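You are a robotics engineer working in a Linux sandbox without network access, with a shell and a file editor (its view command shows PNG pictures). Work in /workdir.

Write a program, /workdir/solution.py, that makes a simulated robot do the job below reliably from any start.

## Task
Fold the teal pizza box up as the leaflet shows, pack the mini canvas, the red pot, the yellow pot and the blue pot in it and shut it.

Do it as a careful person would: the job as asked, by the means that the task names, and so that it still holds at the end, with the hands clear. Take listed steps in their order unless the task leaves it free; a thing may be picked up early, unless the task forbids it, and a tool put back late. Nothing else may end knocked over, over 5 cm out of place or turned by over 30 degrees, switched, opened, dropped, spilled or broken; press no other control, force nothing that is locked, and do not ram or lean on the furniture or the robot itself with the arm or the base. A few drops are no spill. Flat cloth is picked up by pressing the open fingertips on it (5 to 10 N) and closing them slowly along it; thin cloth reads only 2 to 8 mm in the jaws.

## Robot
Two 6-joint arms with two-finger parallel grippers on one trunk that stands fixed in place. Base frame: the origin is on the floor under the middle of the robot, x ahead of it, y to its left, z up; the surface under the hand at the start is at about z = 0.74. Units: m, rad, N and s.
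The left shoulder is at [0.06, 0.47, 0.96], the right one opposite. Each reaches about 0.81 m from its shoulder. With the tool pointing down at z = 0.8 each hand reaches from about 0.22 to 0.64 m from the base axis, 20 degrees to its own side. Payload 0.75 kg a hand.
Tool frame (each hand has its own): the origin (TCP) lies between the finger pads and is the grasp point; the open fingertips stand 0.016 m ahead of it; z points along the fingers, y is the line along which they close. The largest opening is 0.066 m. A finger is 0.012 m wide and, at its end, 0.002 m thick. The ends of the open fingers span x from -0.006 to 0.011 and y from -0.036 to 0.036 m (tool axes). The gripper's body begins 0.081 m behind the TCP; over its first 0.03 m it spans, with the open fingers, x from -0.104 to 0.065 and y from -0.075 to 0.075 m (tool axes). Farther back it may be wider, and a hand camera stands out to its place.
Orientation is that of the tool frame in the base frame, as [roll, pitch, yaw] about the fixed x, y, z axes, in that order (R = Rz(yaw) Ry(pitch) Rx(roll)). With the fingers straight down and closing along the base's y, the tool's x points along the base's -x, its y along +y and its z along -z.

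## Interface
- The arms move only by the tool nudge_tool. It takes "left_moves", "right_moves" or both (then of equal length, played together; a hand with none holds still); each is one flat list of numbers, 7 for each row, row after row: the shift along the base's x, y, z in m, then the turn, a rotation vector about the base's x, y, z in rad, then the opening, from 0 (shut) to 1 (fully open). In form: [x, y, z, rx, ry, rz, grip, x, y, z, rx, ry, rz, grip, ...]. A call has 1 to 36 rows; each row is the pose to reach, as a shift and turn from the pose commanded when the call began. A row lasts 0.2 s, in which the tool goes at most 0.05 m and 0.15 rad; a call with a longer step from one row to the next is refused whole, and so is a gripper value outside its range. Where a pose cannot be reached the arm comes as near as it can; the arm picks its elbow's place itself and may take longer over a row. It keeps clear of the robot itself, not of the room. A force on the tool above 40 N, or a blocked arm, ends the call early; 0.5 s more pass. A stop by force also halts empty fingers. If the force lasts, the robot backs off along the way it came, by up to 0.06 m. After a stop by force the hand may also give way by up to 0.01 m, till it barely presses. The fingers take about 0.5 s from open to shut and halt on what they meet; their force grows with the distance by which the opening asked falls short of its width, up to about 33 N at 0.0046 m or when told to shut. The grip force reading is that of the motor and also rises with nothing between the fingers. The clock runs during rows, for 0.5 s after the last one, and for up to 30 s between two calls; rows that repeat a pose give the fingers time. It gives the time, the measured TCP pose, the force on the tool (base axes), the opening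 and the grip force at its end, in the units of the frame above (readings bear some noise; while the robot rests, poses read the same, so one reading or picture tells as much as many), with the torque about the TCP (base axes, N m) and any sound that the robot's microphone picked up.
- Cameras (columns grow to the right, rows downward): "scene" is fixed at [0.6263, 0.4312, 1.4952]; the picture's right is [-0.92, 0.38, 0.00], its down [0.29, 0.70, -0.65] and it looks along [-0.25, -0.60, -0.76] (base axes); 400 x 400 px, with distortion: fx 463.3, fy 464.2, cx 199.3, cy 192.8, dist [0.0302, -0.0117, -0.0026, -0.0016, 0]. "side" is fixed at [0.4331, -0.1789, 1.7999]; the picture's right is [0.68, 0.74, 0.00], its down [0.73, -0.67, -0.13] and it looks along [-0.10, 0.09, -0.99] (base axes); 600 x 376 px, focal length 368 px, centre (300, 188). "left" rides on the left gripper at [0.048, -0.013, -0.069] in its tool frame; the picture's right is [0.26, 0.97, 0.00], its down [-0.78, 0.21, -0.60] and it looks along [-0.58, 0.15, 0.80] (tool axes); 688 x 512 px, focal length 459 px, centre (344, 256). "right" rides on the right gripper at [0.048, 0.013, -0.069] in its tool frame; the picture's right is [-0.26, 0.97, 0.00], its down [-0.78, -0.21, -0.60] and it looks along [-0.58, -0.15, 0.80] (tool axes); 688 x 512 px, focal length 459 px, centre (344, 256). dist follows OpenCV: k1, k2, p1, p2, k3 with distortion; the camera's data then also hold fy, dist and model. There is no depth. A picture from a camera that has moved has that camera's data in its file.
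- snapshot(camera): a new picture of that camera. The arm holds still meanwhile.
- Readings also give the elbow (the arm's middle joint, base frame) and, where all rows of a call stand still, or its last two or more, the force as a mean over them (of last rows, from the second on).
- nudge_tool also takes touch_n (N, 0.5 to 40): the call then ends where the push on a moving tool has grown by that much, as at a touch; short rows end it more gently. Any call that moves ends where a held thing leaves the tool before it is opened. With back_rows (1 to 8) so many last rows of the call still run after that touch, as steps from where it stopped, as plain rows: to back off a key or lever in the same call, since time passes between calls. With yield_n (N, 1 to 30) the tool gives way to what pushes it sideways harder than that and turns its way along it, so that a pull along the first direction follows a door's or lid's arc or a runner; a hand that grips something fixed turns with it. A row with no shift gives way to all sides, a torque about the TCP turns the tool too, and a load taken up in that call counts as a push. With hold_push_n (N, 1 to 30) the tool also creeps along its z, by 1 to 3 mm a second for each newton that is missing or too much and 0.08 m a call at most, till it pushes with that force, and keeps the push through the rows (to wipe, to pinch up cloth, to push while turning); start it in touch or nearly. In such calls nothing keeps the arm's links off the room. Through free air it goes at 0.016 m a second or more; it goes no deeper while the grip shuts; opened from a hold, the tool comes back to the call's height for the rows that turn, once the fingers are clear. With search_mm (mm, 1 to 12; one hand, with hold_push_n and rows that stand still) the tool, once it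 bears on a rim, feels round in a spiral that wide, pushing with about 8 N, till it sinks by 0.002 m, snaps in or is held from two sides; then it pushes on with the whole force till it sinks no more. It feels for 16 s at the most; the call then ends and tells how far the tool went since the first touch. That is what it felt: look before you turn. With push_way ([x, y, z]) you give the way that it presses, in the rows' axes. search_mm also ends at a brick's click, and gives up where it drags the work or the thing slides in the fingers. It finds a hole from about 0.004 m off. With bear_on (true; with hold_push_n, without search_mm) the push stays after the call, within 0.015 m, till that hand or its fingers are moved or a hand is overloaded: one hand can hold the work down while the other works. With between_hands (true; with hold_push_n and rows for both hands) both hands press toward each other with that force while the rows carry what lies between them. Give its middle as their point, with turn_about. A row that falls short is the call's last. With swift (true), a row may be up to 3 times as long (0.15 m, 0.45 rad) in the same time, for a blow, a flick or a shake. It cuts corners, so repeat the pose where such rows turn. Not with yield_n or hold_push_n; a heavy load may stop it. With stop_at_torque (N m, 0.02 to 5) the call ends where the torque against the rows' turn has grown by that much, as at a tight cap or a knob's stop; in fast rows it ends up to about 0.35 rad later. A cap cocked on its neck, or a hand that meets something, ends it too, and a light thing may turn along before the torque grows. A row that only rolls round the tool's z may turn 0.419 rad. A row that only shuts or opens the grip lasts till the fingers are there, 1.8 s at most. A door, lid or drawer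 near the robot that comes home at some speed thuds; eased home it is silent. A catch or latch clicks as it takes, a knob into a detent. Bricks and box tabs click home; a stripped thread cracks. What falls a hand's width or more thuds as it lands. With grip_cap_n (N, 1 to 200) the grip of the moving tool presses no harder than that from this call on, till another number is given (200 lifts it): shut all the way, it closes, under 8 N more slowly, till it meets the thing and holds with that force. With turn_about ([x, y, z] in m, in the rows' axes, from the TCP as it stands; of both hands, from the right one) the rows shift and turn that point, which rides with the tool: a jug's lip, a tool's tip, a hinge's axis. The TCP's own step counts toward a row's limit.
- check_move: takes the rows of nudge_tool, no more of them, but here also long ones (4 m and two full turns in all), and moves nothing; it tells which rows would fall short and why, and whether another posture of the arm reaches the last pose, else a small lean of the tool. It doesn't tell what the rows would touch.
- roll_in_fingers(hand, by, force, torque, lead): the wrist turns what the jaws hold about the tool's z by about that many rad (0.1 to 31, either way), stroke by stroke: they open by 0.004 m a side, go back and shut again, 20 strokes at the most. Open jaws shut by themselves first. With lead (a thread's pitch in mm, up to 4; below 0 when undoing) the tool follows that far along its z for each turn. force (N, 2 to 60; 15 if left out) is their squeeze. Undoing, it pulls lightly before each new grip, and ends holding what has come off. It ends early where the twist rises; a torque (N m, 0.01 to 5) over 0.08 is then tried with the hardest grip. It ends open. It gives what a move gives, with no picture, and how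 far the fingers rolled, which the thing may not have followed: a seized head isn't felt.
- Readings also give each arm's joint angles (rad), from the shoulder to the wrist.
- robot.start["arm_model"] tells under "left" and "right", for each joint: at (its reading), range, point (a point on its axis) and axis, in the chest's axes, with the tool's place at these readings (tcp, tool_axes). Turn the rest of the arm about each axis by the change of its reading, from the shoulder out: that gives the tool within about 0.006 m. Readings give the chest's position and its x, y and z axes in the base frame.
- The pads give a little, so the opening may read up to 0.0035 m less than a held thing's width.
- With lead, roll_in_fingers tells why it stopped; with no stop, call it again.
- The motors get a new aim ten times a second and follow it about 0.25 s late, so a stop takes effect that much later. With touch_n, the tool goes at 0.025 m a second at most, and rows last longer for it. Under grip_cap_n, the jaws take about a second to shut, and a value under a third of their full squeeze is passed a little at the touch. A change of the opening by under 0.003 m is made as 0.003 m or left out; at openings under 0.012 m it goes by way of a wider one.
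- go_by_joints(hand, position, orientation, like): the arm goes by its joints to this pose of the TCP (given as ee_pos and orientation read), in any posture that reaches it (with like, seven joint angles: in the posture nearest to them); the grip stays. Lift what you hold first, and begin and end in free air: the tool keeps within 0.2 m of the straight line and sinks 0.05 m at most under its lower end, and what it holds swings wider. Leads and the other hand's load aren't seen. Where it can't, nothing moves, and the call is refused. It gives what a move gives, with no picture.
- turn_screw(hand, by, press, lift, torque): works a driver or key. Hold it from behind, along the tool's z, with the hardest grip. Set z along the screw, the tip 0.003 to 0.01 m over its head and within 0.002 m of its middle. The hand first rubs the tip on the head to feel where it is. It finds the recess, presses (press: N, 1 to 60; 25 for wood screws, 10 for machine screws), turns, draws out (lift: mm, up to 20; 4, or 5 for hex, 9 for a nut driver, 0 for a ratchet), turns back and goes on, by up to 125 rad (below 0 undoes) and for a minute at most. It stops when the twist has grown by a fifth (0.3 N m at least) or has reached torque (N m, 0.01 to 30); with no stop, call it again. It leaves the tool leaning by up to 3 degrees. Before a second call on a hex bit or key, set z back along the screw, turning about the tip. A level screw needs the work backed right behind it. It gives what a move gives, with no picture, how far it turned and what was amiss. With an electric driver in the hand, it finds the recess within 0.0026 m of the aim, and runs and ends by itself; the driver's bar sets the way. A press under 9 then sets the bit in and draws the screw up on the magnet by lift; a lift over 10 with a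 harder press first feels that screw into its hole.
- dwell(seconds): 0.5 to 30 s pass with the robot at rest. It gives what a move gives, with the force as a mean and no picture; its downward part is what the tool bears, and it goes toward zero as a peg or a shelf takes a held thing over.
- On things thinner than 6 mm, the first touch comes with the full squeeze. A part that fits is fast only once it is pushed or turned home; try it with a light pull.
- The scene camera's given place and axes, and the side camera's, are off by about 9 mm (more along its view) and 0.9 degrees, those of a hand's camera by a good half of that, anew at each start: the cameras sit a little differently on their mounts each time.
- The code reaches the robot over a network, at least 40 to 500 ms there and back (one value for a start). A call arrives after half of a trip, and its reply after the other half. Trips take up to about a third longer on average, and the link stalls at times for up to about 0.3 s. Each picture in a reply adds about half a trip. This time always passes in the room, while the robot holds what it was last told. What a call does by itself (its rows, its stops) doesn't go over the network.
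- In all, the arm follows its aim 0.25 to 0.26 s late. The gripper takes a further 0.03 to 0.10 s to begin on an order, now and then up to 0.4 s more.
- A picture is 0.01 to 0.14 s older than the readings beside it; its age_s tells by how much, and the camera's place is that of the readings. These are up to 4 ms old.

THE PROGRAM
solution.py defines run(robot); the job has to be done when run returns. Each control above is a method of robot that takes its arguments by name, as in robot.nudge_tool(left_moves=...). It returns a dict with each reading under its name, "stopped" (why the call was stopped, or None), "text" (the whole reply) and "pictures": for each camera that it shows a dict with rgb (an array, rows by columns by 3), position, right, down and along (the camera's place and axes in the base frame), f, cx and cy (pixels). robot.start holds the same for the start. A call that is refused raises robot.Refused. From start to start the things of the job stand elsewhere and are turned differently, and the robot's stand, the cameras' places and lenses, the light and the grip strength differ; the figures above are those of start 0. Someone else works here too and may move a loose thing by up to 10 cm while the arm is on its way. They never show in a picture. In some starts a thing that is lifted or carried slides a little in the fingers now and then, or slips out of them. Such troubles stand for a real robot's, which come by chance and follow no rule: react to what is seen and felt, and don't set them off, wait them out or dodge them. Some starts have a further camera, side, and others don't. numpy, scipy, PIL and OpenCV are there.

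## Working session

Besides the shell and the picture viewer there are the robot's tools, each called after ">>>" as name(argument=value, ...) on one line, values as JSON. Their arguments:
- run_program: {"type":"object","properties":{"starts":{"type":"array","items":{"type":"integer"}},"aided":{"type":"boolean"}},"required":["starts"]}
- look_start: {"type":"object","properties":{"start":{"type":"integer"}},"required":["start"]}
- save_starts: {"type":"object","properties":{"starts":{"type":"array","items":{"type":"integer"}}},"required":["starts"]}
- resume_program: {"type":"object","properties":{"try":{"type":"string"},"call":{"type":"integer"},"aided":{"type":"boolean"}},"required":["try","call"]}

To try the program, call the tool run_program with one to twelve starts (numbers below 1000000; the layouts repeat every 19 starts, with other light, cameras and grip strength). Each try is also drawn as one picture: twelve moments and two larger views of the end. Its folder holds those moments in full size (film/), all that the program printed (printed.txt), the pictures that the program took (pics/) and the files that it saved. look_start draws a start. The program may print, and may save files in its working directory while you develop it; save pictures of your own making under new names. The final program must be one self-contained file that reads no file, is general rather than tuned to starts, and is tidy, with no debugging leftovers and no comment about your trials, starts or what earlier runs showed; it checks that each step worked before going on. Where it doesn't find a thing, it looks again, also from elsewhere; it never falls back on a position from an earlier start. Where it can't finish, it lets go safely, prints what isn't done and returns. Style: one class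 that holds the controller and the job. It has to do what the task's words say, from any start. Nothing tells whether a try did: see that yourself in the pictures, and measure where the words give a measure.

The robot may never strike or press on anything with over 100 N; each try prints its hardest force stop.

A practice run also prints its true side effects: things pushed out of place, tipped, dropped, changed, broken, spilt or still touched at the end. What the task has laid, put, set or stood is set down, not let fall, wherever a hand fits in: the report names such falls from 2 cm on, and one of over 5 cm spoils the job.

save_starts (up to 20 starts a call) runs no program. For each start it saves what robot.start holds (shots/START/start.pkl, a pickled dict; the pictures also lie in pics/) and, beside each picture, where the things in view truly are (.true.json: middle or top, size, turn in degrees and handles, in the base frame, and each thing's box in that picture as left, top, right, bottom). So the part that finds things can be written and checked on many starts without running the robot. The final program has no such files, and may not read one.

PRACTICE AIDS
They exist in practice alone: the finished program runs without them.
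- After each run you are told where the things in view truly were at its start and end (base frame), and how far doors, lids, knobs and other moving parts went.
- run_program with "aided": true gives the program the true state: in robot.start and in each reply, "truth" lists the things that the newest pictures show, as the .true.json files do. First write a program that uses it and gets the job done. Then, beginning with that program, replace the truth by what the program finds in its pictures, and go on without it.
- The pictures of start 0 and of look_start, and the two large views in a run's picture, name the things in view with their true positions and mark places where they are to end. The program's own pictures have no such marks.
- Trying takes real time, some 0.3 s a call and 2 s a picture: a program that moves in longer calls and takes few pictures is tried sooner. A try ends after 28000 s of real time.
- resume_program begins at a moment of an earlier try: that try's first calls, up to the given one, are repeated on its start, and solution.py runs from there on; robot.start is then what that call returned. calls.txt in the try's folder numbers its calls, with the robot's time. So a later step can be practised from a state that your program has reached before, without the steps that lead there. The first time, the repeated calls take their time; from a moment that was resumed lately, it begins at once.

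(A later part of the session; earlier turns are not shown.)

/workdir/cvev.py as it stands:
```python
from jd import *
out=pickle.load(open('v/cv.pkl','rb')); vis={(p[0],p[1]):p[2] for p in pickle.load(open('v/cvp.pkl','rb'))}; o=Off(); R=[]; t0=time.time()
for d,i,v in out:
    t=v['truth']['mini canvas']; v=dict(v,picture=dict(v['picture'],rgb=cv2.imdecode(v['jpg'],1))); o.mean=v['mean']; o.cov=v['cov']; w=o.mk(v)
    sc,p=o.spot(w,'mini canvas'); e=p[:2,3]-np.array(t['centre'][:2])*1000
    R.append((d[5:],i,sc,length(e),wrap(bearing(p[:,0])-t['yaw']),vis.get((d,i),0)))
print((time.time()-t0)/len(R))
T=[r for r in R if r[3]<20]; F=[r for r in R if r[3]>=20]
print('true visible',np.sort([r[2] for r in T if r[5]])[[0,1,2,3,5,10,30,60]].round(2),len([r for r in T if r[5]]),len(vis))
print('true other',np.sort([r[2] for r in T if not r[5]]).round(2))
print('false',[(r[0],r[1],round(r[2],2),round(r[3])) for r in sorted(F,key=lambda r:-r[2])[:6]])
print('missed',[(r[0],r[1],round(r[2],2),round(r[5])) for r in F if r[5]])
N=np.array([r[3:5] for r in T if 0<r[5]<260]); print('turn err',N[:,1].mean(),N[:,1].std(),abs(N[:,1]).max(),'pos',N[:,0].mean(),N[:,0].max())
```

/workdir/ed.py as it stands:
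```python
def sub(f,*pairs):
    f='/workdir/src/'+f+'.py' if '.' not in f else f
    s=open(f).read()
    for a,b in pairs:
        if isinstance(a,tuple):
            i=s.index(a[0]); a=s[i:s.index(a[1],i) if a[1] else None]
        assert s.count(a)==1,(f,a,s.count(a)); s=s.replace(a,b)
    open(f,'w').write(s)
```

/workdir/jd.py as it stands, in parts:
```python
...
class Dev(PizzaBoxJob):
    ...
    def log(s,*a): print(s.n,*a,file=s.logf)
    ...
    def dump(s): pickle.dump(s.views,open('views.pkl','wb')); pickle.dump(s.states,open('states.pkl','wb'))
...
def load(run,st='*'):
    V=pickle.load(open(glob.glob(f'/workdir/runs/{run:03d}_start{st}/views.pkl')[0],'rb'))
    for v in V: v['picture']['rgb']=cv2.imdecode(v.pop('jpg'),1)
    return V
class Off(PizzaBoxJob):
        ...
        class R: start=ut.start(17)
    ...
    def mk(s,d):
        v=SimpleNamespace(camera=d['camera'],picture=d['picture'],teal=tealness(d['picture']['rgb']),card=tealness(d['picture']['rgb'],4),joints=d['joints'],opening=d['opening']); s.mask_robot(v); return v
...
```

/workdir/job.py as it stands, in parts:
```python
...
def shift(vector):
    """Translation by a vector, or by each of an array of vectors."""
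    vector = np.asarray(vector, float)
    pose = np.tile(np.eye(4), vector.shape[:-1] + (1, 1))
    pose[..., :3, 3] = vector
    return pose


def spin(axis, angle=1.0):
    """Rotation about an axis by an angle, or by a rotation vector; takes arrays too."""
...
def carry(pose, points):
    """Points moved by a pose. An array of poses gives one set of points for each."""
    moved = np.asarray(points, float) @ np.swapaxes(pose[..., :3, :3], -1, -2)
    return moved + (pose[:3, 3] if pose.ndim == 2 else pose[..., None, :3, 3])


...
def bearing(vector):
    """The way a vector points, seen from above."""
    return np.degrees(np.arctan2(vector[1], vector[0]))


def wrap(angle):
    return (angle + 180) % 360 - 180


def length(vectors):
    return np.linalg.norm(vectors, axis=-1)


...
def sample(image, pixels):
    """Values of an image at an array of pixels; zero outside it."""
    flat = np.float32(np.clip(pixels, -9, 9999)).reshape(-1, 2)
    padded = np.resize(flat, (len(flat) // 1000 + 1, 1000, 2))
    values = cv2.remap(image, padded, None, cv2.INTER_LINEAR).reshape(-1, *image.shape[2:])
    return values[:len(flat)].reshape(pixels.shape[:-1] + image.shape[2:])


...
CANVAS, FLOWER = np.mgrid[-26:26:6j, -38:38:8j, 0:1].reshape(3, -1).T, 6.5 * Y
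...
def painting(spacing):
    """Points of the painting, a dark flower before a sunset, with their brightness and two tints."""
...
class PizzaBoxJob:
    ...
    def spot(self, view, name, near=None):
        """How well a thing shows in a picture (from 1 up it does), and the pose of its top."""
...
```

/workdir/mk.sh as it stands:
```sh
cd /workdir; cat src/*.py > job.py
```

```bash
cd /workdir; cat src/b_ctrl.py src/d_look.py
```

```text
class PizzaBoxJob:
    """The controller of the two arms, their eyes and the job."""

    def __init__(self, robot):
        self.robot = robot
        self.reading = robot.start
        self.sounds = ''
        self.mean = np.zeros(STATE_SIZE)
        self.cov = np.zeros((STATE_SIZE, STATE_SIZE))
        for camera, place in ERRORS.items():
            arm = [0.03] * 6 + [3] * 3 + [5] * 3 + [0.5] * 3
            self.assume(place, 0, arm if camera in SIDE else [9, 9, 16, 0.9, 0.9, 0.9])
        self.frame = np.eye(4)
        self.arms = {hand: SimpleNamespace(opening=OPEN, busy=False, unload=None, sighted=False, backdrop=-1.0)
                     for hand in SIDE}
        for hand in SIDE:
            self.lose_track(hand)
        self.places, self.first_places, self.outlooks = {}, [], cycle(OUTLOOKS)
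        self.suspicions = []

    # --------------------------------------------------------------------------- controller

    def call(self, control, **arguments):
        """Use one of the robot's controls and keep its readings and sounds."""
        try:
            reply = getattr(self.robot, control)(**arguments)
        except self.robot.Refused as refusal:
            raise Setback(f'{control} was refused: {refusal}') from None
        if 'left_ee_pos' in reply:
            self.reading = reply
        self.sounds += ' '.join(re.findall(r'heard:.*', reply['text']))
        return reply

    def joints(self, hand):
        return np.delete(self.reading[f'{hand}_joint angles'], 2)

    def width(self, hand):
        return self.reading[f'{hand}_opening'] * 1000

    def squeeze(self, hand):
        return self.reading[f'{hand}_finger_force']

    def tcp(self, hand, joints, states):
        """Where the TCP truly is at these joint readings."""
        errors = states[..., ERRORS[hand]]
        return shift(errors[..., 6:9]) @ arm_frames(hand, joints + errors[..., :6])[-1]

    def tip(self, hand):
        """Where the tip frame is now."""
        return self.tcp(hand, self.joints(hand), self.mean) @ TIP

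    def goal(self, hand):
        """Where the tip frame was last sent."""
        return self.tcp(hand, self.arms[hand].joints, self.mean) @ TIP

    def posture(self, hand, pose, margin=0.0):
        """The joint readings that bring the tip frame to a pose, or None."""
        errors = self.mean[ERRORS[hand]]
        joints = arm_joints(hand, shift(-errors[6:9]) @ pose @ np.linalg.inv(TIP))
        if joints is None:
            return None
        joints = joints - errors[:6]
        inside = (joints > JOINT_LOW + margin).all() and (joints < JOINT_HIGH - margin).all()
        return joints if inside else None

    def reaches(self, hand, *poses):
        return all(self.posture(hand, pose, 0.04) is not None for pose in poses)

    def need_posture(self, hand, pose):
        joints = self.posture(hand, pose)
        if joints is None:
            raise Setback(f'the {hand} hand does not reach {pose[:3, 3].round()}')
        return joints

    def unloaded(self, hand, joints):
        """The command under which the joints rest at these readings."""
        return arm_frames(hand, joints + joint_lag(hand, joints)[0])[-1]

    def lose_track(self, hand):
        """Carry on from the readings: at the start and after any stop the command isn't known."""
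        arm = self.arms[hand]
        arm.joints = self.joints(hand)
        arm.sent = self.unloaded(hand, arm.joints)
        arm.sense, arm.bias, arm.wrench = np.zeros((3, 6))
        arm.adrift = True

    def anchor(self, hand):
        """In free air, set the command outright so that it is known again."""
        arm = self.arms[hand]
        tcp = self.unloaded(hand, arm.joints)
        self.call('go_by_joints', hand=hand, position=(tcp[:3, 3] / 1000).tolist(),
                  orientation=Rotation.from_matrix(tcp[:3, :3]).as_euler('xyz').tolist(),
                  like=np.insert(arm.joints, 2, 0).tolist())
        arm.sent, arm.adrift = tcp, False
        arm.sense, arm.bias = np.zeros((2, 6))

    def command(self, hand, joints, opening, wrench):
        """The row that takes the soft joints to these readings, against friction and load."""
        arm = self.arms[hand]
        travel = joints - arm.joints
        sense = np.clip(arm.sense + travel / 0.001, -1, 1)
        arm.bias = arm.bias * np.exp(-abs(travel) / 0.05) * (sense * arm.sense > 0)
        arm.joints, arm.sense, arm.opening, arm.wrench = joints, sense, opening, wrench
        lag, friction = joint_lag(hand, joints, wrench)
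        return arm_frames(hand, joints + lag + friction * sense + arm.bias)[-1], opening

    def send(self, rows, loaded=False, **options):
        """Play rows of (TCP command, opening). Only a loaded hand minds a slip from its grip."""
        count = len(next(iter(rows.values())))
        done = restarts = 0
        while done < count:
            batch, ends = self.batch({hand: rows[hand][done:] for hand in rows})
            moves = {}
            for hand, part in batch.items():
                steps = [(*difference(self.arms[hand].sent, pose), opening) for pose, opening in part]
                moves[f'{hand}_moves'] = np.ravel(
                    [(*offset / 1000, *np.radians(turn), np.clip(opening / OPEN, 0, 1))
                     for offset, turn, opening in steps]).tolist()
            stopped = self.call('nudge_tool', **moves, **options)['stopped']
            if not stopped:
                for hand, part in batch.items():
                    self.arms[hand].sent = part[-1][0]
                done += ends[-1]
            elif 'held thing' in stopped and not loaded and restarts < 8:
                for hand, arm in self.arms.items():
                    wanted, arm.sent, arm.adrift = arm.sent, self.unloaded(hand, self.joints(hand)), True
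                    if hand not in rows:
                        self.send({hand: [(wanted, arm.opening)]})
                row = re.search(r'row (\d+)', stopped)
                done += max(ends[min(int(row.group(1)), len(ends)) - 1] - 1, 0) if row else 0
                restarts += 1
            else:
                for hand in SIDE:
                    self.lose_track(hand)
                raise Setback(stopped)

    def batch(self, rows):
        """As many of the rows as go in one call, long steps split; and how many each completes."""
        batch, ends = {hand: [] for hand in rows}, []
        last = {hand: self.arms[hand].sent for hand in rows}
        for done, row in enumerate(zip(*rows.values())):
            steps = [difference(last[hand], pose) for hand, (pose, _) in zip(rows, row)]
            parts = int(max(max(length(offset) / 48, length(turn) / 8.4) for offset, turn in steps)) + 1
            for hand, (pose, opening) in zip(rows, row):
                batch[hand] += [(between(last[hand], pose, k / parts), opening) for k in range(1, parts + 1)]
                last[hand] = pose
            ends += [done] * (parts - 1) + [done + 1]
            if len(ends) >= 36:
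                break
        return {hand: part[:36] for hand, part in batch.items()}, ends[:36]

    def move_both(self, ways, step=25, turn=6, wait=0, **options):
        """Take hands through their aims together, along straight lines, so far in each row."""
        tracks = {hand: [] for hand in ways}
        last = {hand: Aim(self.goal(hand), self.arms[hand].opening, self.arms[hand].wrench) for hand in ways}
        for aims in zip(*ways.values()):
            aims = {hand: aim if aim.opening is not None else aim._replace(opening=last[hand].opening)
                    for hand, aim in zip(ways, aims)}
            count = 1
            for hand, aim in aims.items():
                offset, twist = difference(last[hand].pose, aim.pose)
                count = max(count, length(offset) / step, length(twist) / turn,
                            abs(aim.opening - last[hand].opening) / 23,
                            length(aim.wrench[:3] - last[hand].wrench[:3]) / 3)
            count = int(np.ceil(count - 1e-6))
            for hand, aim in aims.items():
                start = last[hand]
                for part in np.arange(1, count + 1) / count:
                    tracks[hand].append((self.need_posture(hand, between(start.pose, aim.pose, part)),
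                                         start.opening + (aim.opening - start.opening) * part,
                                         start.wrench + (aim.wrench - start.wrench) * part))
            last = aims
        self.send({hand: [self.command(hand, *point) for point in track + track[-1:] * wait]
                   for hand, track in tracks.items()}, **options)

    def move(self, hand, *aims, **options):
        self.move_both({hand: aims}, **options)

    def glide(self, hand, aim):
        """Go to an aim through free air, turning each joint evenly; over the box if it is in the way."""
        arm = self.arms[hand]
        if arm.adrift:
            self.anchor(hand)
        opening = arm.opening if aim.opening is None else aim.opening
        ends = self.goal(hand), aim.pose
        box, tracks = self.box_points(), []
        for height in (0, 130, 200, 270, 340):
            lifted = [self.posture(hand, shift((TABLE + height - pose[2, 3]) * Z) @ pose)
                      for pose in ends if pose[2, 3] < TABLE + height]
            stops = [arm.joints, *(joints for joints in lifted if joints is not None), self.need_posture(hand, aim.pose)]
            track = np.vstack([np.linspace(start, end, int(abs(end - start).max() / 0.1) + 2)[1:]
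                               for start, end in zip(stops, stops[1:])])
            seen = carry(np.linalg.inv(self.tcp(hand, track, self.mean) @ TIP), box)
            tracks.append((within_hand(seen, OPEN, 18).sum(), track))
        track = min(tracks, key=lambda option: option[0])[1]
        self.send({hand: [self.command(hand, joints, opening, aim.wrench) for joints in track]})

    def settle(self, *hands):
        """Make up what the joints still lack to their goal."""
        rows = {}
        for hand in hands:
            arm = self.arms[hand]
            if length(difference(self.tip(hand), self.goal(hand))[0]) > 1.2:
                lack = arm.joints - self.joints(hand)
                far, behind = abs(lack) > 0.0015, lack * arm.sense > 0.9 * abs(lack)
                arm.bias = np.where(far, np.where(behind, arm.bias + lack, 0), arm.bias)
                arm.sense = np.where(far, np.sign(lack), arm.sense)
                rows[hand] = [self.command(hand, arm.joints, arm.opening, arm.wrench)]
        if rows:
            self.send(rows)

    def rise(self, hand, height, opening=None, **options):
        """Ease off and go straight up, till the tips are at least so high over the table."""
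        pose = self.goal(hand)
        self.move(hand, Aim(shift(4 * Z) @ pose, opening),
                  Aim(shift(max(TABLE + height - pose[2, 3], 4) * Z) @ pose), **options)

    def pause(self, seconds):
        self.call('dwell', seconds=seconds)

    def at(self, point, turn, opening=None, force=(0, 0, 0), torque=(0, 0, 0)):
        """An aim that is given in the working frame."""
        axes = self.frame[:3, :3]
        return Aim(self.frame @ shift(point) @ turn, opening, np.r_[axes @ force, axes @ torque])

    def finger_at(self, point, turn, toward, opening, grip=None, **load):
        """An aim that puts the end of one finger, the one lying that way, on a point."""
        offset = np.sign(turn[:3, 1] @ toward) * turn[:3, 1] * opening / 2
        return self.at(point - offset, turn, opening if grip is None else grip, **load)

    def leaning(self, hand, points, look, limit=40):
        """The most upright turn of the tool with which the tips reach all these points, or None."""
        behind = bearing(SHOULDER[hand] - np.mean(points, 0))
        for lean in range(0, limit + 1, 5):
            turn = tool(look, lean, behind)
            if self.reaches(hand, *(shift(points) @ turn)):
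                return turn
        return None

    # --------------------------------------------------------------------------- looking

    def park(self, hand):
        """Take a hand up and aside, where it is out of the other's way."""
        box, place = self.box_points(), REST[hand].copy()
        place[2] = box[length((box - place)[:, :2]) < 170, 2].max(initial=place[2] - 70) + 70
        if length(self.goal(hand)[:3, 3] - place) > 20:
            self.rise(hand, 90)
            self.glide(hand, Aim(shift(place) @ tool(20 * SIDE[hand])))

    def make_room(self, hand, point):
        """Park the other hand if it is idle and near a point that this hand is to go to."""
        other = OTHER[hand]
        if not self.arms[other].busy and length(self.goal(other)[:2, 3] - point[:2]) < 300:
            self.park(other)

    def peer(self, hand, target, look, height, lean=0, roll=0):
        """Take a picture of a point over the open fingers, from as near this pose as is safe."""
        target = np.asarray(target, float)
        point = target + height * (Z - heading(look) * np.tan(np.radians(SIGHT + lean)))
        for _ in range(30):
            pose = shift(point) @ spin(heading(look), roll) @ tool(look, lean, look + 180)
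            if inside(AIRSPACE, point) and self.reaches(hand, pose):
                break
            point = point + 0.05 * (REST[hand] - point) * (1, 1, 0)
            sight = target - point
            if length(sight[:2]) > 30:
                look = bearing(sight)
            lean = np.clip(np.degrees(np.arctan2(length(sight[:2]), height)) - SIGHT, -20, 30)
        self.make_room(hand, point)
        self.glide(hand, Aim(pose, OPEN))
        self.move(hand, Aim(pose))
        return self.view(hand)

    def in_room(self, x, y, z=0):
        """A point of the box frame."""
        return carry(box_pose(self.mean), (x, y, z))

    def box_place(self):
        return self.mean[PLACE]

    def box_points(self):
        return on_panels(panel_poses(self.mean), DOTS.panel, DOTS.points)

    def blank_middle(self):
        """Middle of the part of the blank that doesn't lie under the robot's beam."""
        points = self.box_points()
        return points[points[:, 0] > min(230, points[:, 0].max() - 50)].mean(0)

    def find_blank(self):
        """Find the blank in the fixed camera's picture and make sure of it from close by."""
        for hand in SIDE:
            self.park(hand)
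        views = [self.view(camera, self.robot.start) for camera in SIDE] + [self.view('scene')]
        for hand, looks in (('right', (40, -20)), ('left', (-50, -10)), ('right', (-70, 100))):
            places = self.search_box(views, (400, -100, 0), (200, 240, 176))
            self.suppose_box(places[0])
            near = [self.peer(hand, self.blank_middle(), look, 190) for look in looks]
            for view in near:
                self.absorb_fingers(view)
            views += near
            if self.choose_place(self.search_box(views, (400, -100, 0), (200, 240, 176)), near):
                return
        raise Setback('the blank is not to be seen')

    def track_box(self, *views):
        """Update the state from these pictures; search round about if the box has moved far.

        Crease angles that are suspected besides the expected ones are tried too.
        """
        guesses = [partial(self.expect, angles, 7) for angles in [{}] + self.suspicions]
        if self.choose(guesses, views, 25):
            self.suspicions = []
            return
        sights = [(hand, look) for hand, look in (('right', 30), ('left', -50)) if not self.arms[hand].busy]
        for hand, _ in sights:
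            self.park(hand)
        scene = self.view('scene')
        views = [self.peer(hand, self.in_room(0, 0), look, 220) for hand, look in sights]
        if not (self.choose(guesses, views, 50 * len(views)) or self.choose_place(
                self.search_box([scene, *views], self.box_place(), (120, 120, 48)), views)):
            raise Setback('the box is not to be seen')
        self.suspicions = []

    def calibrate(self, hand):
        """Look at the flat blank in many postures, to learn the errors of an arm and its camera."""
        side = SIDE[hand]
        for x, y, look, height, lean, roll in (
                (0, 0, 50, 190, 0, 0), (0, 0, 60, 100, 0, 0), (60, 0, 0, 130, -15, 15),
                (-60, 0, 90, 130, 15, -15), (0, 0, 130, 150, 0, 0), (0, 50, -30, 150, 0, 0),
                (0, 0, -90, 120, -10, 0), (0, 0, 50, 60, 25, 0)):
            target = self.in_room(x, (y + 30) * side + 20)
            view = self.peer(hand, target, look * side, height, lean, roll)
            self.absorb_fingers(view)
            self.absorb(view)

    def survey(self, name):
        """Search the table for a thing, and note the other things that show on the way."""
        sightings = []
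        for hand, x, y, look in islice(self.outlooks, len(OUTLOOKS)):
            view = self.peer(hand, (x, y, TABLE), look, 210)
            finds = {other: self.spot(view, other) for other in THINGS if other not in self.places}
            self.places.update({other: pose for other, (score, pose) in finds.items() if score > 1})
            if name in self.places:
                return
            sightings.append(finds[name])
        if not self.confirm(name, max(sightings, key=lambda sighting: sighting[0])[1][:3, 3]):
            raise Setback(f'the {name} is not to be seen')

    def confirm(self, name, point, hand=None):
        """Look for a thing from close by and note its pose. Tells whether it is near that point."""
        for turn in (0, -50, -100):
            eye = hand or min(SIDE, key=lambda side: length(SHOULDER[side] - point))
            look = np.clip(bearing(point - SHOULDER[eye]), -90, 20) + turn
            score, pose = self.spot(self.peer(eye, point, look, 100), name, point)
            if score > 1 and length(pose[:3, 3] - point) < 25:
                self.places[name] = pose
                return True
            if score > 1:
                point = pose[:3, 3]
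            elif turn:
                break
        return False

    def locate(self, name, hand=None):
        """Find out exactly where a thing lies now."""
        for _ in range(3):
            if name not in self.places:
                self.survey(name)
            if self.confirm(name, self.places.pop(name)[:3, 3], hand):
                return
        raise Setback(f'the {name} is not to be seen from close by')
```

```bash
cd /workdir; cat > t.py <<'E'
from jd import *
import job
out=pickle.load(open('v/cv.pkl','rb')); vis={(p[0],p[1]):p[2] for p in pickle.load(open('v/cvp.pkl','rb'))}; o=Off(); R=[]
last={}
def spot_canvas(top, usable):
    light = np.log(cv2.GaussianBlur(top, (0, 0), 1) + 10) @ np.float32([(1, 0, 1), (1, -1, -1), (1, 1, 0)])
    spots = cv2.GaussianBlur(light[..., 0], (0, 0), 9) - cv2.GaussianBlur(light[..., 0], (0, 0), 4)
    peaks = np.argwhere((spots == cv2.dilate(spots, np.ones((9, 9)))) & usable & (spots > 0.2))
    if not len(peaks):
        last['n']=np.zeros(3); return 0.0, np.zeros(2, int), 0.0
    for spacing, turns in ((4, np.arange(0, 360, 10)), (2, np.arange(-14, 15, 2))):
        points, shades = painting(spacing)
        poses = shift(np.c_[peaks, 0 * peaks[:, 0]])[:, None] @ spin(Z, turns + (turn if spacing == 2 else 0))
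        poses = poses.reshape(-1, 4, 4) @ shift(-FLOWER)
        seen = sample(light, carry(poses, points)[..., 1::-1])
        n=((seen * shades).mean(1) / (seen.std(1) + 0.01))
        scores = np.maximum(n,0).prod(1)
        best = poses[scores.argmax()]
        turn, peaks = bearing(best[:, 0]), carry(best, FLOWER)[:2] + np.mgrid[-1:2, -1:2].reshape(2, -1).T
    last['n']=n[scores.argmax()]
    return scores.max() / 0.45, np.clip(best[:2, 3].round().astype(int), 0, np.array(usable.shape) - 1), turn
job.spot_canvas=spot_canvas
for d,i,v in out:
    t=v['truth']['mini canvas']; v=dict(v,picture=dict(v['picture'],rgb=cv2.imdecode(v['jpg'],1))); o.mean=v['mean']; o.cov=v['cov']; w=o.mk(v)
    sc,p=o.spot(w,'mini canvas'); e=p[:2,3]-np.array(t['centre'][:2])*1000
    R.append((d[5:],i,sc,length(e),wrap(bearing(p[:,0])-t['yaw']),vis.get((d,i),0),last['n']))
pickle.dump(R,open('v/R.pkl','wb'))
T=[r for r in R if r[3]<20]; F=[r for r in R if r[3]>=20]
print('T low'); 
for r in sorted(T,key=lambda r:r[6][0])[:12]: print(r[0],r[1],r[6].round(2),round(r[5]))
print('T low prod'); 
for r in sorted(T,key=lambda r:r[2])[:8]: print(r[0],r[1],r[6].round(2),round(r[5]))
print('F high')
for r in sorted(F,key=lambda r:-r[2])[:12]: print(r[0],r[1],r[6].round(2),round(r[5]),round(r[3]))
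print('F high br')
for r in sorted(F,key=lambda r:-r[6][0])[:6]: print(r[0],r[1],r[6].round(2),round(r[5]),round(r[3]))
E
python t.py
```

```text
T low
076_start119 59 [0.4  0.77 0.8 ] 0
076_start119 22 [0.51 0.78 0.81] 0
076_start114 26 [0.52 0.58 0.48] 0
076_start118 52 [0.56 0.81 0.79] 0
076_start120 67 [0.6  0.82 0.83] 0
076_start127 79 [0.61 0.76 0.8 ] 0
076_start127 71 [0.64 0.84 0.6 ] 0
067_start93 16 [0.73 0.92 0.82] 0
064_start52 33 [0.73 0.87 0.82] 0
076_start119 24 [0.73 0.86 0.83] 0
076_start120 55 [0.74 0.88 0.76] 0
076_start118 53 [0.75 0.86 0.83] 0
T low prod
076_start114 26 [0.52 0.58 0.48] 0
076_start116 34 [0.86 0.77 0.36] 0
076_start119 59 [0.4  0.77 0.8 ] 0
076_start116 47 [0.86 0.78 0.4 ] 0
076_start116 50 [0.9  0.8  0.44] 0
076_start127 71 [0.64 0.84 0.6 ] 0
076_start119 22 [0.51 0.78 0.81] 0
076_start116 37 [0.9  0.8  0.47] 0
F high
066_start76 22 [0.62 0.75 0.74] 0 287
076_start115 22 [0.58 0.69 0.83] 0 189
066_start76 21 [0.62 0.74 0.69] 0 277
066_start80 22 [0.59 0.71 0.73] 0 241
076_start118 21 [0.61 0.72 0.71] 0 237
066_start86 23 [0.64 0.75 0.63] 0 288
064_start36 27 [0.6  0.65 0.75] 0 256
064_start36 22 [0.61 0.66 0.73] 0 254
066_start93 22 [0.6  0.65 0.75] 0 208
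076_start115 53 [0.52 0.68 0.82] 0 348
065_start70 23 [0.56 0.69 0.73] 0 291
067_start93 11 [0.51 0.66 0.85] 0 307
F high br
067_start93 17 [0.72 0.62 0.41] 0 201
064_start52 32 [0.69 0.35 0.59] 0 338
076_start121 30 [0.68 0.56 0.67] 0 321
076_start121 31 [0.68 0.57 0.68] 0 316
076_start127 118 [0.68 0.5  0.24] 0 127
066_start86 25 [0.67 0.62 0.51] 0 333
```

```bash
cd /workdir; python - <<'E'
from ed import sub
sub('a_head',("scores = ((seen * shades).mean(1) / (seen.std(1) + 0.01)).prod(1)","scores = ((seen * shades).mean(1) / (seen.std(1) + 0.01)) @ (0.8, 0.4, 0.2)"),("return scores.max() / 0.45,","return scores.max(),"))
E
sh mk.sh; python cvev.py
```

```text
0.08232612406473024
true visible [1.12 1.15 1.16 1.16 1.16 1.19 1.19 1.24] 116 116
true other [0.76 0.82 0.88 0.94 0.96 0.97 0.97 0.98 1.05 1.08 1.09 1.09 1.09 1.1  1.1  1.11 1.11 1.12 1.13 1.13 1.14 1.14 1.14 1.15 1.16 1.16 1.16 1.19 1.19 1.2  1.2  1.2  1.22
 1.23 1.24 1.25 1.25 1.26 1.27 1.27 1.27 1.27 1.28 1.28 1.28 1.29 1.29 1.3  1.31 1.31 1.31]
false [('076_start115', 22, np.float64(0.95), 243), ('066_start76', 22, np.float64(0.95), 287), ('066_start86', 23, np.float64(0.94), 288), ('066_start76', 21, np.float64(0.94), 277), ('076_start118', 21, np.float64(0.92), 238), ('076_start121', 31, np.float64(0.91), 316)]
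missed []
turn err -0.7741935483871004 1.0838901688007374 3.0000000000000284 pos 3.9355473781465786 10.198039027185569
```

```bash
cd /workdir; cat src/f_fold.py
```

```text
    # --------------------------------------------------------------------------- folding

    def inspect(self, *sights):
        """Look at the box from these sights (hand, x, y, look, height) and work in its frame."""
        views = [self.peer(hand, self.in_room(x, y, 20), self.box_place()[2] + look, height)
                 for hand, x, y, look, height in sights]
        self.track_box(*views)
        self.frame = box_pose(self.mean)
        return views

    def hold(self, hand, x, y, turn, opening=OPEN):
        """Keep the box in place under the fingertips."""
        height = 3.5 + 4.8 * abs(turn[2, 0])
        self.glide(hand, self.at((x, y, 100), turn, opening))
        self.move(hand, self.at((x, y, 12), turn))
        self.settle(hand)
        self.move(hand, self.at((x, y, height + 1), turn, force=-2 * Z),
                  self.at((x, y, height), turn, force=-20 * Z), step=6)
        self.arms[hand].busy = True

    def release(self, hand):
        self.arms[hand].busy = False
        self.rise(hand, 110)

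    def clamp(self, hand, aim, name, thickness, force):
        """Shut the jaws on a panel and make sure that it is between them."""
        self.move(hand, aim._replace(opening=0), wait=4, grip_cap_n=force)
        if not 0.9 < self.width(hand) < thickness + 3:
            raise Setback(f'the {name} is not in the jaws')

    def lift_side(self, name):
        """Work a flat side up: one fingertip stays on the base while the other lifts its edge.

        The edge slips off a fingertip at a steep roll, but the crease keeps a little of every
        lift, so that each grip is deeper than the last, until the jaws can shut on the side.
        """
        hand, outward = 'right', PANELS[name].outward
        inner = outward * (SIDE_HINGE - 7) + Y * (55 - 15 * outward[0])
        level, wide = 9.0, 65.0

        def aim(roll, span, grip=None, push=20, height=4.5, yaw=0):
            turn = spin(Z, yaw) @ tool(-90, roll, bearing(-outward))
            lever = 14 * turn[:3, 2] - np.sign(turn[:3, 1] @ outward) * turn[:3, 1] * span / 2
            torque = np.clip((roll - level - 1.5) / 4, 0, 1) * np.cross(lever, -push * Z)
            return self.finger_at(inner + height * Z, turn, -outward, span, grip and max(grip, 0),
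                                  force=-push * Z, torque=torque)

        def arc(start, end, *spans, **load):
            return [aim(roll, *spans, **load) for roll in np.linspace(start, end, int(abs(end - start) / 5) + 2)[1:]]

        def tipping():
            return self.reading[f'{hand}_torque'] @ self.frame[:3, :3] @ np.cross(Z, outward)

        roll, risen, slips = -1.5, max(self.angle(name), 0), 0
        self.suspicions = [{name: 25}, {name: 50}]
        self.make_room(hand, carry(self.frame, inner))
        self.glide(hand, aim(roll, wide, push=0, height=80))
        self.move(hand, aim(roll, wide, push=0, height=12))
        self.settle(hand)
        self.move(hand, aim(roll, wide, push=2, height=5), aim(roll, wide), step=6)
        while tipping() < 0 and roll < 4:
            roll += 1.5
            self.move(hand, aim(roll, wide))
        while tipping() > -0.15 and roll > -4:
            roll -= 0.7
            self.move(hand, aim(roll, wide))
        level, lifts = roll + 0.4, int(np.interp(risen, (3, 12), (0, 5)))
        for _ in range(16):
            roll, span = max(level + 1.2, -2) if risen > 3 else level, 8.5 + WALL * cos(risen)
            self.move(hand, aim(roll, wide), aim(roll, span, span - 9), wait=2, grip_cap_n=10 if risen < 15 else 15)
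            for _ in range(3):
                if self.squeeze(hand) <= 6:
                    self.move(hand, aim(roll, self.width(hand) - 3, self.width(hand) - 9), wait=2)
            span = self.width(hand)
            inset = span - WALL * cos(risen)
            if lifts and risen < 12 and inset < 3:
                self.move(hand, aim(roll, span, wide), aim(roll, wide), aim(roll, wide, push=0, height=8))
                inner = inner - outward * (6 - inset)
                self.move(hand, aim(roll, wide, push=0, height=8), aim(roll, wide, push=2, height=5), aim(roll, wide))
                continue
            gain = 3 if risen > 24 else 0
            while gain > 2.5 and span >= 8:
                self.move(hand, aim(roll, span - 1, span - 9, yaw=7), aim(roll, span - 3, span - 12, yaw=-7),
                          aim(roll, span - 4, span - 12), turn=8)
                gain, span = span - self.width(hand), self.width(hand)
            if span < 8:
                break
            top = (9, 12, 14, 18, 26, 46)[min(lifts, 5)]
            parts = np.linspace(0, 1, top // 5 + 2)[1:]
            spans = span - 7 * (1 - cos(top)) * parts ** 2
            self.move(hand, *(aim(roll + top * part, now, now - 9) for part, now in zip(parts, spans)), turn=4.6)
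            if self.squeeze(hand) > 3 or (risen > 24 and self.width(hand) < span - 12):
                rest, span = max(risen, 0.57 * (risen + 1.1 * top - 12)), self.width(hand)
                back, risen, lifts = roll + rest - risen + 2.5, rest, lifts + 1
                self.move(hand, *arc(roll + top, back, span, span - 9),
                          *(aim(back, now, push=12) for now in np.linspace(span, wide, 4)[1:]),
                          *arc(back, level + 1, wide))
            else:
                risen, lifts, slips = max(risen - 2, 0), max(lifts - 1, 0), slips + 1
                self.move(hand, *[aim(roll + top, span, wide, push=12)] * 2,
                          *arc(roll + top, roll + 8, span, wide, push=12),
                          aim(roll + 8, wide), *arc(roll + 8, level + 1, wide))
                if slips >= 3 and risen < 3:
                    break
        if span >= 8:
            self.rise(hand, 90)
            return self.expect({name: risen}, 3 + risen / 4)
        level, inner = -5, outward * (SIDE_HINGE - HALF_CARD) + inner * Y
        self.move(hand, *arc(1, 46, 3, 0, push=6))
        self.move(hand, *arc(46, 0, 3, 0, push=4))
        self.move(hand, aim(0, 45, push=0, height=9))
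        self.rise(hand, 90)
        self.expect({name: 62}, 8)
        self.suspicions = []

    def tip_over(self, name):
        """Crease a side that stays flat: hold it down and tip the blank up by the other side."""
        x = PANELS[name].outward[0]
        holder = 'left' if x > 0 else 'right'
        hand = OTHER[holder]

        def aim(tilt, opening=0, lift=0):
            grip = shift((-x * (SIDE_HINGE + 3), 55 * x, 22 + lift)) @ tool(-90 * x, 25, 90 * x)
            return self.at(np.zeros(3), about(x * SIDE_HINGE * X, x * Y, tilt) @ grip, opening)

        self.park(hand)
        self.hold(holder, x * (SIDE_HINGE + 34), -65 * x, tool(90 * x), 0)
        self.glide(hand, aim(0, OPEN, 80))
        self.move(hand, aim(0, OPEN))
        self.clamp(hand, aim(0), 'upright side', 3, 25)
        self.arms[hand].unload = aim(0)
        self.move(hand, aim(9), aim(18), aim(26), step=12)
        self.pause(6)
        self.move(hand, aim(14))
        self.release(holder)
        self.move(hand, aim(7), aim(0), aim(0, OPEN), step=12, wait=1)
        self.arms[hand].unload = None
        self.rise(hand, 110)
        self.expect({name: 12}, 5)

    def set_side(self, name):
        """Push a raised side far over with one finger, so that it springs back to upright."""
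        hand, outward = 'right', PANELS[name].outward

        def aim(angle, push=0, room=0):
            along, normal = outward * cos(angle) + Z * sin(angle), Z * cos(angle) - outward * sin(angle)
            point = (outward * (SIDE_HINGE + (WALL - 38) * max(cos(angle), 0)) + 30 * Y + HALF_CARD * Z
                     + 38 * along - (2 + room) * normal)
            return self.finger_at(point, tool(-90), outward, OPEN, force=push * normal)

        start = aim(np.clip(self.angle(name) - 7, 45, 70), room=8)
        self.glide(hand, start._replace(pose=shift(70 * Z) @ start.pose))
        self.move(hand, start)
        self.settle(hand)
        self.move(hand, *(aim(angle, np.interp(angle, (65, 110, 136, 152), (0, 3, 3, 7)))
                          for angle in np.linspace(65, 152, 8)), step=15, wait=2)
        self.pause(9)
        self.move(hand, *(aim(angle, np.interp(angle, (85, 125), (0, 3))) for angle in (135, 118, 101, 85)),
                  aim(70, room=5), step=20)
        self.rise(hand, 100)
        self.expect({name: 87}, 6)
        self.expect({name.replace('side', end): -11 for end in ('front ear', 'back ear')}, 3)

    def fold_sides(self):
        sides = ('left side', 'right side')
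        for turn, name in enumerate(sides * 2):
            if self.angle(name) < 45:
                x = PANELS[name].outward[0] * 90
                sights = ('right', x, 40, -135, 150), ('right', x, -30, -90, 90)
                self.slide_blank()
                self.inspect(*sights)
                if turn >= 2 and self.angle(name) < 5 and max(map(self.angle, sides)) > 45:
                    self.tip_over(name)
                    self.disturb(4, 2)
                    self.inspect(*sights)
                self.lift_side(name)
                self.disturb(5, 2)
        self.inspect(('right', 0, 0, -90, 170), ('left', 0, -60, 120, 170))
        if min(map(self.angle, sides)) < 40:
            raise Setback('a side has not come up')
        self.park('right')
        self.hold('left', 0, -172, tool(90, 25, 270))
        for name in sides:
            if self.angle(name) < 82:
                self.set_side(name)
        self.release('left')
        self.disturb(3, 1)
        self.inspect(('right', 0, 0, -90, 170), ('left', 0, -60, 120, 170))
        if min(map(self.angle, sides)) < 80:
            raise Setback('a side does not stay upright')

    def on_panel(self, name, grip, angles):
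        """Where a pose on a panel of the flat blank gets to, with some creases at other angles."""
        state = self.mean.copy()
        for crease, angle in angles.items():
            state[CREASE[crease]] = angle
        return panel_poses(state)[list(PANELS).index(name)] @ grip

    def fold_ear(self, hand, name):
        """Clamp an ear from above and swing it far round, so that it springs back to square."""
        side = PANELS[name].parent
        x, y = PANELS[side].outward[0], PANELS[name].outward[1]

        def aim(angle, opening, lift=0):
            pointing = -x * X * cos(lean) + y * Y * sin(lean)
            grip = jaws((x * (SIDE_HINGE + 32), y * (EAR_HINGE + 42), 0), pointing, y * Z)
            return Aim(shift(lift * Z) @ self.on_panel(name, grip, {side: 90, name: angle}), opening)

        for lean in (0, 4, 8, 12):
            if self.reaches(hand, *(aim(angle, 0).pose for angle in range(0, 151, 25))):
                break
        start = self.angle(name)
        self.glide(hand, aim(start, 50, 70))
        self.move(hand, aim(start, 50))
        self.settle(hand)
        self.clamp(hand, aim(start, 0), name, 3, 12)
        self.move(hand, *(aim(angle, 0) for angle in np.linspace(start, 150, 16)), turn=8)
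        self.pause(7)
        held = self.width(hand) > 0.9
        self.move(hand, *(aim(angle, 0) for angle in np.linspace(150, 90, 7)), turn=8)
        self.move(hand, aim(90, 30), wait=1)
        self.rise(hand, 100)
        self.expect({name: 88 if held else 50}, 4 if held else 25)
        if not held:
            raise Setback(f'the {name} has slipped from the jaws')

    def side_grip(self, opening, tilt=0, lift=0, push=0):
        """The aim at which the right hand holds the blank by its near side, tipped up so far."""
        tipped = about(-SIDE_HINGE * X, -Y, tilt) @ shift((SIDE_HINGE, 30, 18 + lift)) @ tool(90)
        return self.at(np.zeros(3), tipped, opening, force=-push * Z)

    def grab_side(self):
        self.park('left')
        self.glide('right', self.side_grip(45, lift=85))
        self.move('right', self.side_grip(45))
        self.settle('right')
        self.clamp('right', self.side_grip(0), 'right side', 3, 25)
        self.arms['right'].busy, self.arms['right'].unload = True, self.side_grip(0)

    def drop_side(self):
        self.move('right', self.side_grip(0), self.side_grip(30), wait=1)
        self.arms['right'].unload = None
        self.release('right')

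    def fold_front_ears(self):
        for _ in range(3):
            lack = self.box_place() - FOR_FRONT
            if length(lack[:2]) > 10 or abs(wrap(lack[2])) > 3:
                self.grab_side()
                self.frame, self.arms['right'].unload = laid(FOR_FRONT), None
                self.move('right', self.side_grip(0), step=10, turn=2)
                self.settle('right')
                self.mean[PLACE] = FOR_FRONT
                self.disturb(5, 3)
                self.drop_side()
            self.inspect(('right', 0, 60, -120, 140), ('left', -50, -100, 150, 150), ('left', 40, -100, 90, 110))
            if length((self.box_place() - FOR_FRONT)[:2]) < 12 and abs(wrap(self.box_place()[2] - FOR_FRONT[2])) < 4:
                break
        self.park('left')
        self.hold('right', 0, 120, tool(-90, 30, 90))
        for name in ('right front ear', 'left front ear'):
            if self.angle(name) < 78:
                self.fold_ear('left', name)
        self.release('right')
        self.disturb(3, 1)

    def raise_front_wall(self):
        """Tip the blank by a side, slide a finger under its front and push the wall upright."""
        def finger(reach, angle, lean):
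            point = (60, -END_HINGE - reach * cos(angle), HALF_CARD + reach * sin(angle))
            return self.finger_at(point, tool(180, lean, 270), -Y, OPEN)

        self.grab_side()
        self.glide('left', finger(170, 30, 58))
        self.move('left', finger(135, 11.5, 58))
        self.settle('left')
        self.move('right', self.side_grip(0, 9), self.side_grip(0, 18))
        self.move('left', finger(92, 17, 58), grip_cap_n=200)
        self.move('right', self.side_grip(0, 9), self.side_grip(0), self.side_grip(0, push=18))
        self.expect({'front wall': 48}, 6)
        self.suspicions = [{'front wall': 10}]
        self.move('left', *(finger(*way) for way in ((75, 30, 58), (60, 45, 58), (48, 65, 52), (44, 85, 48), (44, 93, 45))),
                  step=12)
        self.pause(4)
        self.move('left', *(finger(*way) for way in ((44, 80, 48), (48, 55, 52), (60, 35, 58), (130, 25, 58))))
        self.drop_side()
        self.expect({'wall top': 1, 'inner wall': 1}, 2)
        self.disturb(5, 3)

    def curl_front_wall(self):
        """Push the wall top and the inner wall over with one finger, the other backing the wall.

        The finger keeps sliding toward the creases, so that the tabs stay clear of the floor.
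        """
        def aim(y, height, lean, opening, push=0, press=0):
            return self.finger_at((0, y, height), tool(180, lean, 270), Y, opening, force=(0, push, -press))

        self.glide('left', aim(-215, 105, 50, 40))
        self.move('left', aim(-195, 58, 50, 40))
        self.suspicions = [{'front wall': 50, 'wall top': top, 'inner wall': inner}
                           for top, inner in ((10, 5), (50, 55))]
        self.expect({'front wall': 90, 'wall top': 75, 'inner wall': 100}, 3)
        for way in ((-150, 72, 50, 50), (-110, 84, 52, 66, 1), (-72, 86, 48, 66, 2.5, 2), (-53, 78, 42, 54, 1.5, 3),
                    (-42, 60, 24, 55, 0.5, 4), (-49, 44, 10, 44, 1, 4), (-58, 30, 0, 35, 1, 3), (-67, 23, 0, 27, 0, 3),
                    (-73, 19, 0, 21, 0, 3)):
            self.move('left', aim(*way), step=12, grip_cap_n=200)

    def latch_front_wall(self):
        """Draw the doubled wall down between the jaws and press on its top till the tabs click."""
        def aim(y, height, opening, push=0):
            return self.at((0, y, height), tool(180), opening, force=-push * Z)

        def rock(height, lean, push=0):
            return self.finger_at((0, -93, height), tool(180, lean, 270), -Y, self.width('left'), 0, force=-push * Z)

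        self.sounds = ''
        for _ in range(3):
            for height in (17, 14, 13, 13, 13, 13):
                self.move('left', rock(height, 0, 11), wait=2, step=5, grip_cap_n=7)
                self.move('left', rock(height, 0), wait=3, grip_cap_n=24)
                if self.width('left') < 13:
                    break
                self.move('left', rock(height, 14), wait=2, turn=4)
                if self.width('left') < 14:
                    break
            if not 6 < self.width('left') < 15:
                raise Setback('the front wall is not in the jaws')
            self.move('left', aim(-87.5, 22, 0), wait=2)
            self.move('left', aim(-87.5, 18, 0, 10), aim(-87.5, 14, 0, 16), aim(-87.5, 11, 0, 16),
                      step=4, wait=2, grip_cap_n=14)
            if self.width('left') < 9.6:
                break
            self.move('left', aim(-87.5, 14, 0), aim(-87.5, 14, 20), aim(-87.5, 25, 20))
        self.move('left', aim(-87.5, 12, 0), aim(-87.5, 12, 30), wait=2)
        self.move('left', aim(-87.5, 75, 30))
        self.release('right')
        self.move('right', self.at((0, 170, 110), tool(-90, 30, 90)))
        self.move('left', aim(-85.5, 75, 0), aim(-85.5, 62, 0), wait=1)
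        self.settle('left')
        self.move('left', aim(-85.5, 54, 0, 3), aim(-85.5, 54, 0, 20), step=4, wait=3)
        self.move('left', aim(-85.5, 56, 0), aim(-85.5, 100, 0))
        self.disturb(3, 1)
        if 'click' not in self.sounds:
            raise Setback('the tabs have not clicked')
        self.suspicions = []
        self.expect({'front wall': 89.5, 'wall top': 89, 'inner wall': 90.5}, 1)
        self.expect({f'{side} {part}': 89.5 for side in SIDE for part in ('side', 'front ear')}, 1)

    def fold_front_wall(self):
        self.inspect(('right', 40, 0, -120, 140), ('left', 20, -120, 140, 150))
        if self.angle('front wall') < 30:
            self.raise_front_wall()
            self.inspect(('right', 0, 0, -120, 160), ('left', 0, -120, 150, 150))
        if self.angle('front wall') < 30:
            raise Setback('the front wall has not come up')
        self.park('left')
        self.hold('right', 0, 55, tool(-90, 30, 90))
        if self.angle('front wall') < 80:
            self.curl_front_wall()
        else:
            self.glide('left', self.front_grip(50, lift=75))
            self.move('left', self.front_grip(50))
        self.latch_front_wall()

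    def front_grip(self, opening, push=0, lift=0):
        """The aim at which the left hand holds the box by its front wall."""
        return self.at((0, -88, 22 + lift), tool(180), opening, force=-push * Z)

    def grab_front(self):
        self.glide('left', self.front_grip(40, lift=75))
        self.move('left', self.front_grip(40))
        self.settle('left')
        self.clamp('left', self.front_grip(0), 'front wall', 9, 22)
        self.arms['left'].busy = True
        self.carry_box(self.box_place())

    def tipped(self):
        """How far the left hand has tipped the box up."""
        return np.degrees(np.arcsin(self.frame[2, 1]))

    def lead_box(self, level, tilt):
        """Take it that the left hand brings the box to a level pose, tipped up over its front edge."""
        frame = level @ about(FRONT_EDGE, X, tilt)
        pose = frame @ np.linalg.inv(self.frame) @ box_pose(self.mean)
        self.frame = frame
        self.mean[BOX] = *pose[:3, 3], np.degrees(np.arcsin(pose[2, 1])), 0, bearing(pose[:3, 0]) % 360
        self.assume(LEVEL, self.mean[LEVEL] if tilt else (TABLE, 0, 0), (4, 2.5, 1) if tilt else (0.3, 0.1, 0.1))
        self.arms['left'].unload = Aim(level @ np.linalg.inv(frame) @ self.front_grip(0).pose)
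        return self.front_grip(0, 8)

    def carry_box(self, place, tilt=0):
        """Slide the box to a place by its front wall and tip it up so far."""
        tipped = self.tipped()
        start = self.frame @ about(FRONT_EDGE, X, -tipped)
        aims = [self.lead_box(between(start, laid(place), part), tipped + part * (tilt - tipped))
                for part in (0.25, 0.5, 0.75, 1)]
        self.move('left', *(Aim(aim.pose) for aim in aims), aims[-1], step=12, turn=4)
        self.disturb(4, 1.5 + length(difference(start, laid(place))[0]) / 25)
        if self.width('left') < 5:
            raise Setback('the front wall has slipped from the jaws')

    def drop_front(self):
        self.move('left', self.front_grip(0), self.front_grip(28), wait=1)
        self.arms['left'].unload = None
        self.release('left')

    def fold_back_ears(self):
        self.inspect(('right', 0, 90, -120, 150), ('left', 0, -80, 130, 130))
        self.grab_front()
        for name in ('right back ear', 'left back ear'):
            if self.angle(name) < 78:
                self.fold_ear('right', name)

    def lid_angle(self):
        """How far the lid has come up from the table; 180 is shut."""
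        return self.angle('back wall') + self.angle('lid')

    def watch_lid(self):
        """Look at the lid from above, while the left hand holds the box."""
        self.park('right')
        target = self.on_panel('lid', shift(250 * Y), {})[:3, 3]
        self.track_box(self.view('scene'), self.peer('right', target, self.box_place()[2] - 150, 170))

    def take_panel(self, name, grip):
        """Bring the right jaws over a panel's edge and shut them on it."""
        aim = Aim(self.on_panel(name, grip, {}), OPEN)
        self.glide('right', aim._replace(pose=aim.pose @ shift(-BACK_OFF * Z)))
        self.move('right', aim)
        self.settle('right')
        self.clamp('right', aim, name, 3, 25)

    def swing(self, name, grip, crease, top, rest):
        """With a panel in the right jaws, turn a crease far over, let it take a set and let go."""
        def arc(start, end):
            angles = np.linspace(start, end, int(abs(end - start) / 8) + 2)
            return [Aim(self.on_panel(name, grip, {crease: angle})) for angle in angles]

        self.move('right', *arc(self.angle(crease), top), turn=8)
        self.pause(7)
        held = self.width('right') > 0.9
        self.move('right', *arc(top, rest), turn=8)
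        self.move('right', Aim(self.goal('right'), 34), wait=1)
        self.move('right', Aim(self.goal('right') @ shift(-BACK_OFF * Z)))
        self.expect({crease: rest}, 5 if held else 25)
        if not held:
            raise Setback(f'the {name} has slipped from the jaws')

    def take_box(self):
        if not self.arms['left'].busy:
            self.inspect(('right', 0, 90, -120, 170), ('left', 0, -80, 130, 130))
            self.grab_front()

    def raise_lid(self):
        """Tip the box up to get hold of the flap, and swing the back wall and the lid upright."""
        self.take_box()
        self.carry_box(FOR_LID)
        self.carry_box(FOR_LID, np.clip(34 - self.angle('back wall'), 0, 34))
        self.expect({'back wall': self.angle('back wall') - 2, 'lid': -1}, 2)
        self.watch_lid()
        self.take_panel('flap', FLAP_GRIP)
        ways, tipped, angle = {'left': [], 'right': []}, self.tipped(), self.angle('back wall')
        for part in np.linspace(0, 1, 7)[1:]:
            ways['left'].append(self.lead_box(laid(FOR_LID), tipped * (1 - part)))
            self.mean[CREASE['back wall']] = angle + (50 - angle) * part
            ways['right'].append(Aim(self.on_panel('flap', FLAP_GRIP, {})))
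        self.move_both(ways, step=15, turn=4)
        self.swing('flap', FLAP_GRIP, 'back wall', 100, 38)
        self.expect({'lid': 0, 'flap': 0}, 4)
        self.watch_lid()
        if self.lid_angle() < 20:
            raise Setback('the lid does not stay up')

    def fold_wings(self):
        """Clamp each wing slantwise from the lid's free end, so that the hand can swing it far over."""
        self.take_box()
        self.carry_box(FOR_LID, np.clip(53 - self.lid_angle(), 0, 30))
        self.watch_lid()
        for name, x in (('right wing', 1), ('left wing', -1)):
            if self.angle(name) < 82:
                grip = jaws((x * (WING_HINGE + 24), 271, 0), -heading(90 - 32 * x), -x * Z)
                self.take_panel(name, grip)
                self.swing(name, grip, name, 152, 88)
                self.expect({'flap': -19}, 8)

    def fold_flap(self):
        self.take_box()
        self.carry_box(FOR_LID)
        self.watch_lid()
        self.take_panel('flap', FLAP_GRIP)
        self.swing('flap', FLAP_GRIP, 'flap', 120, 70)
```

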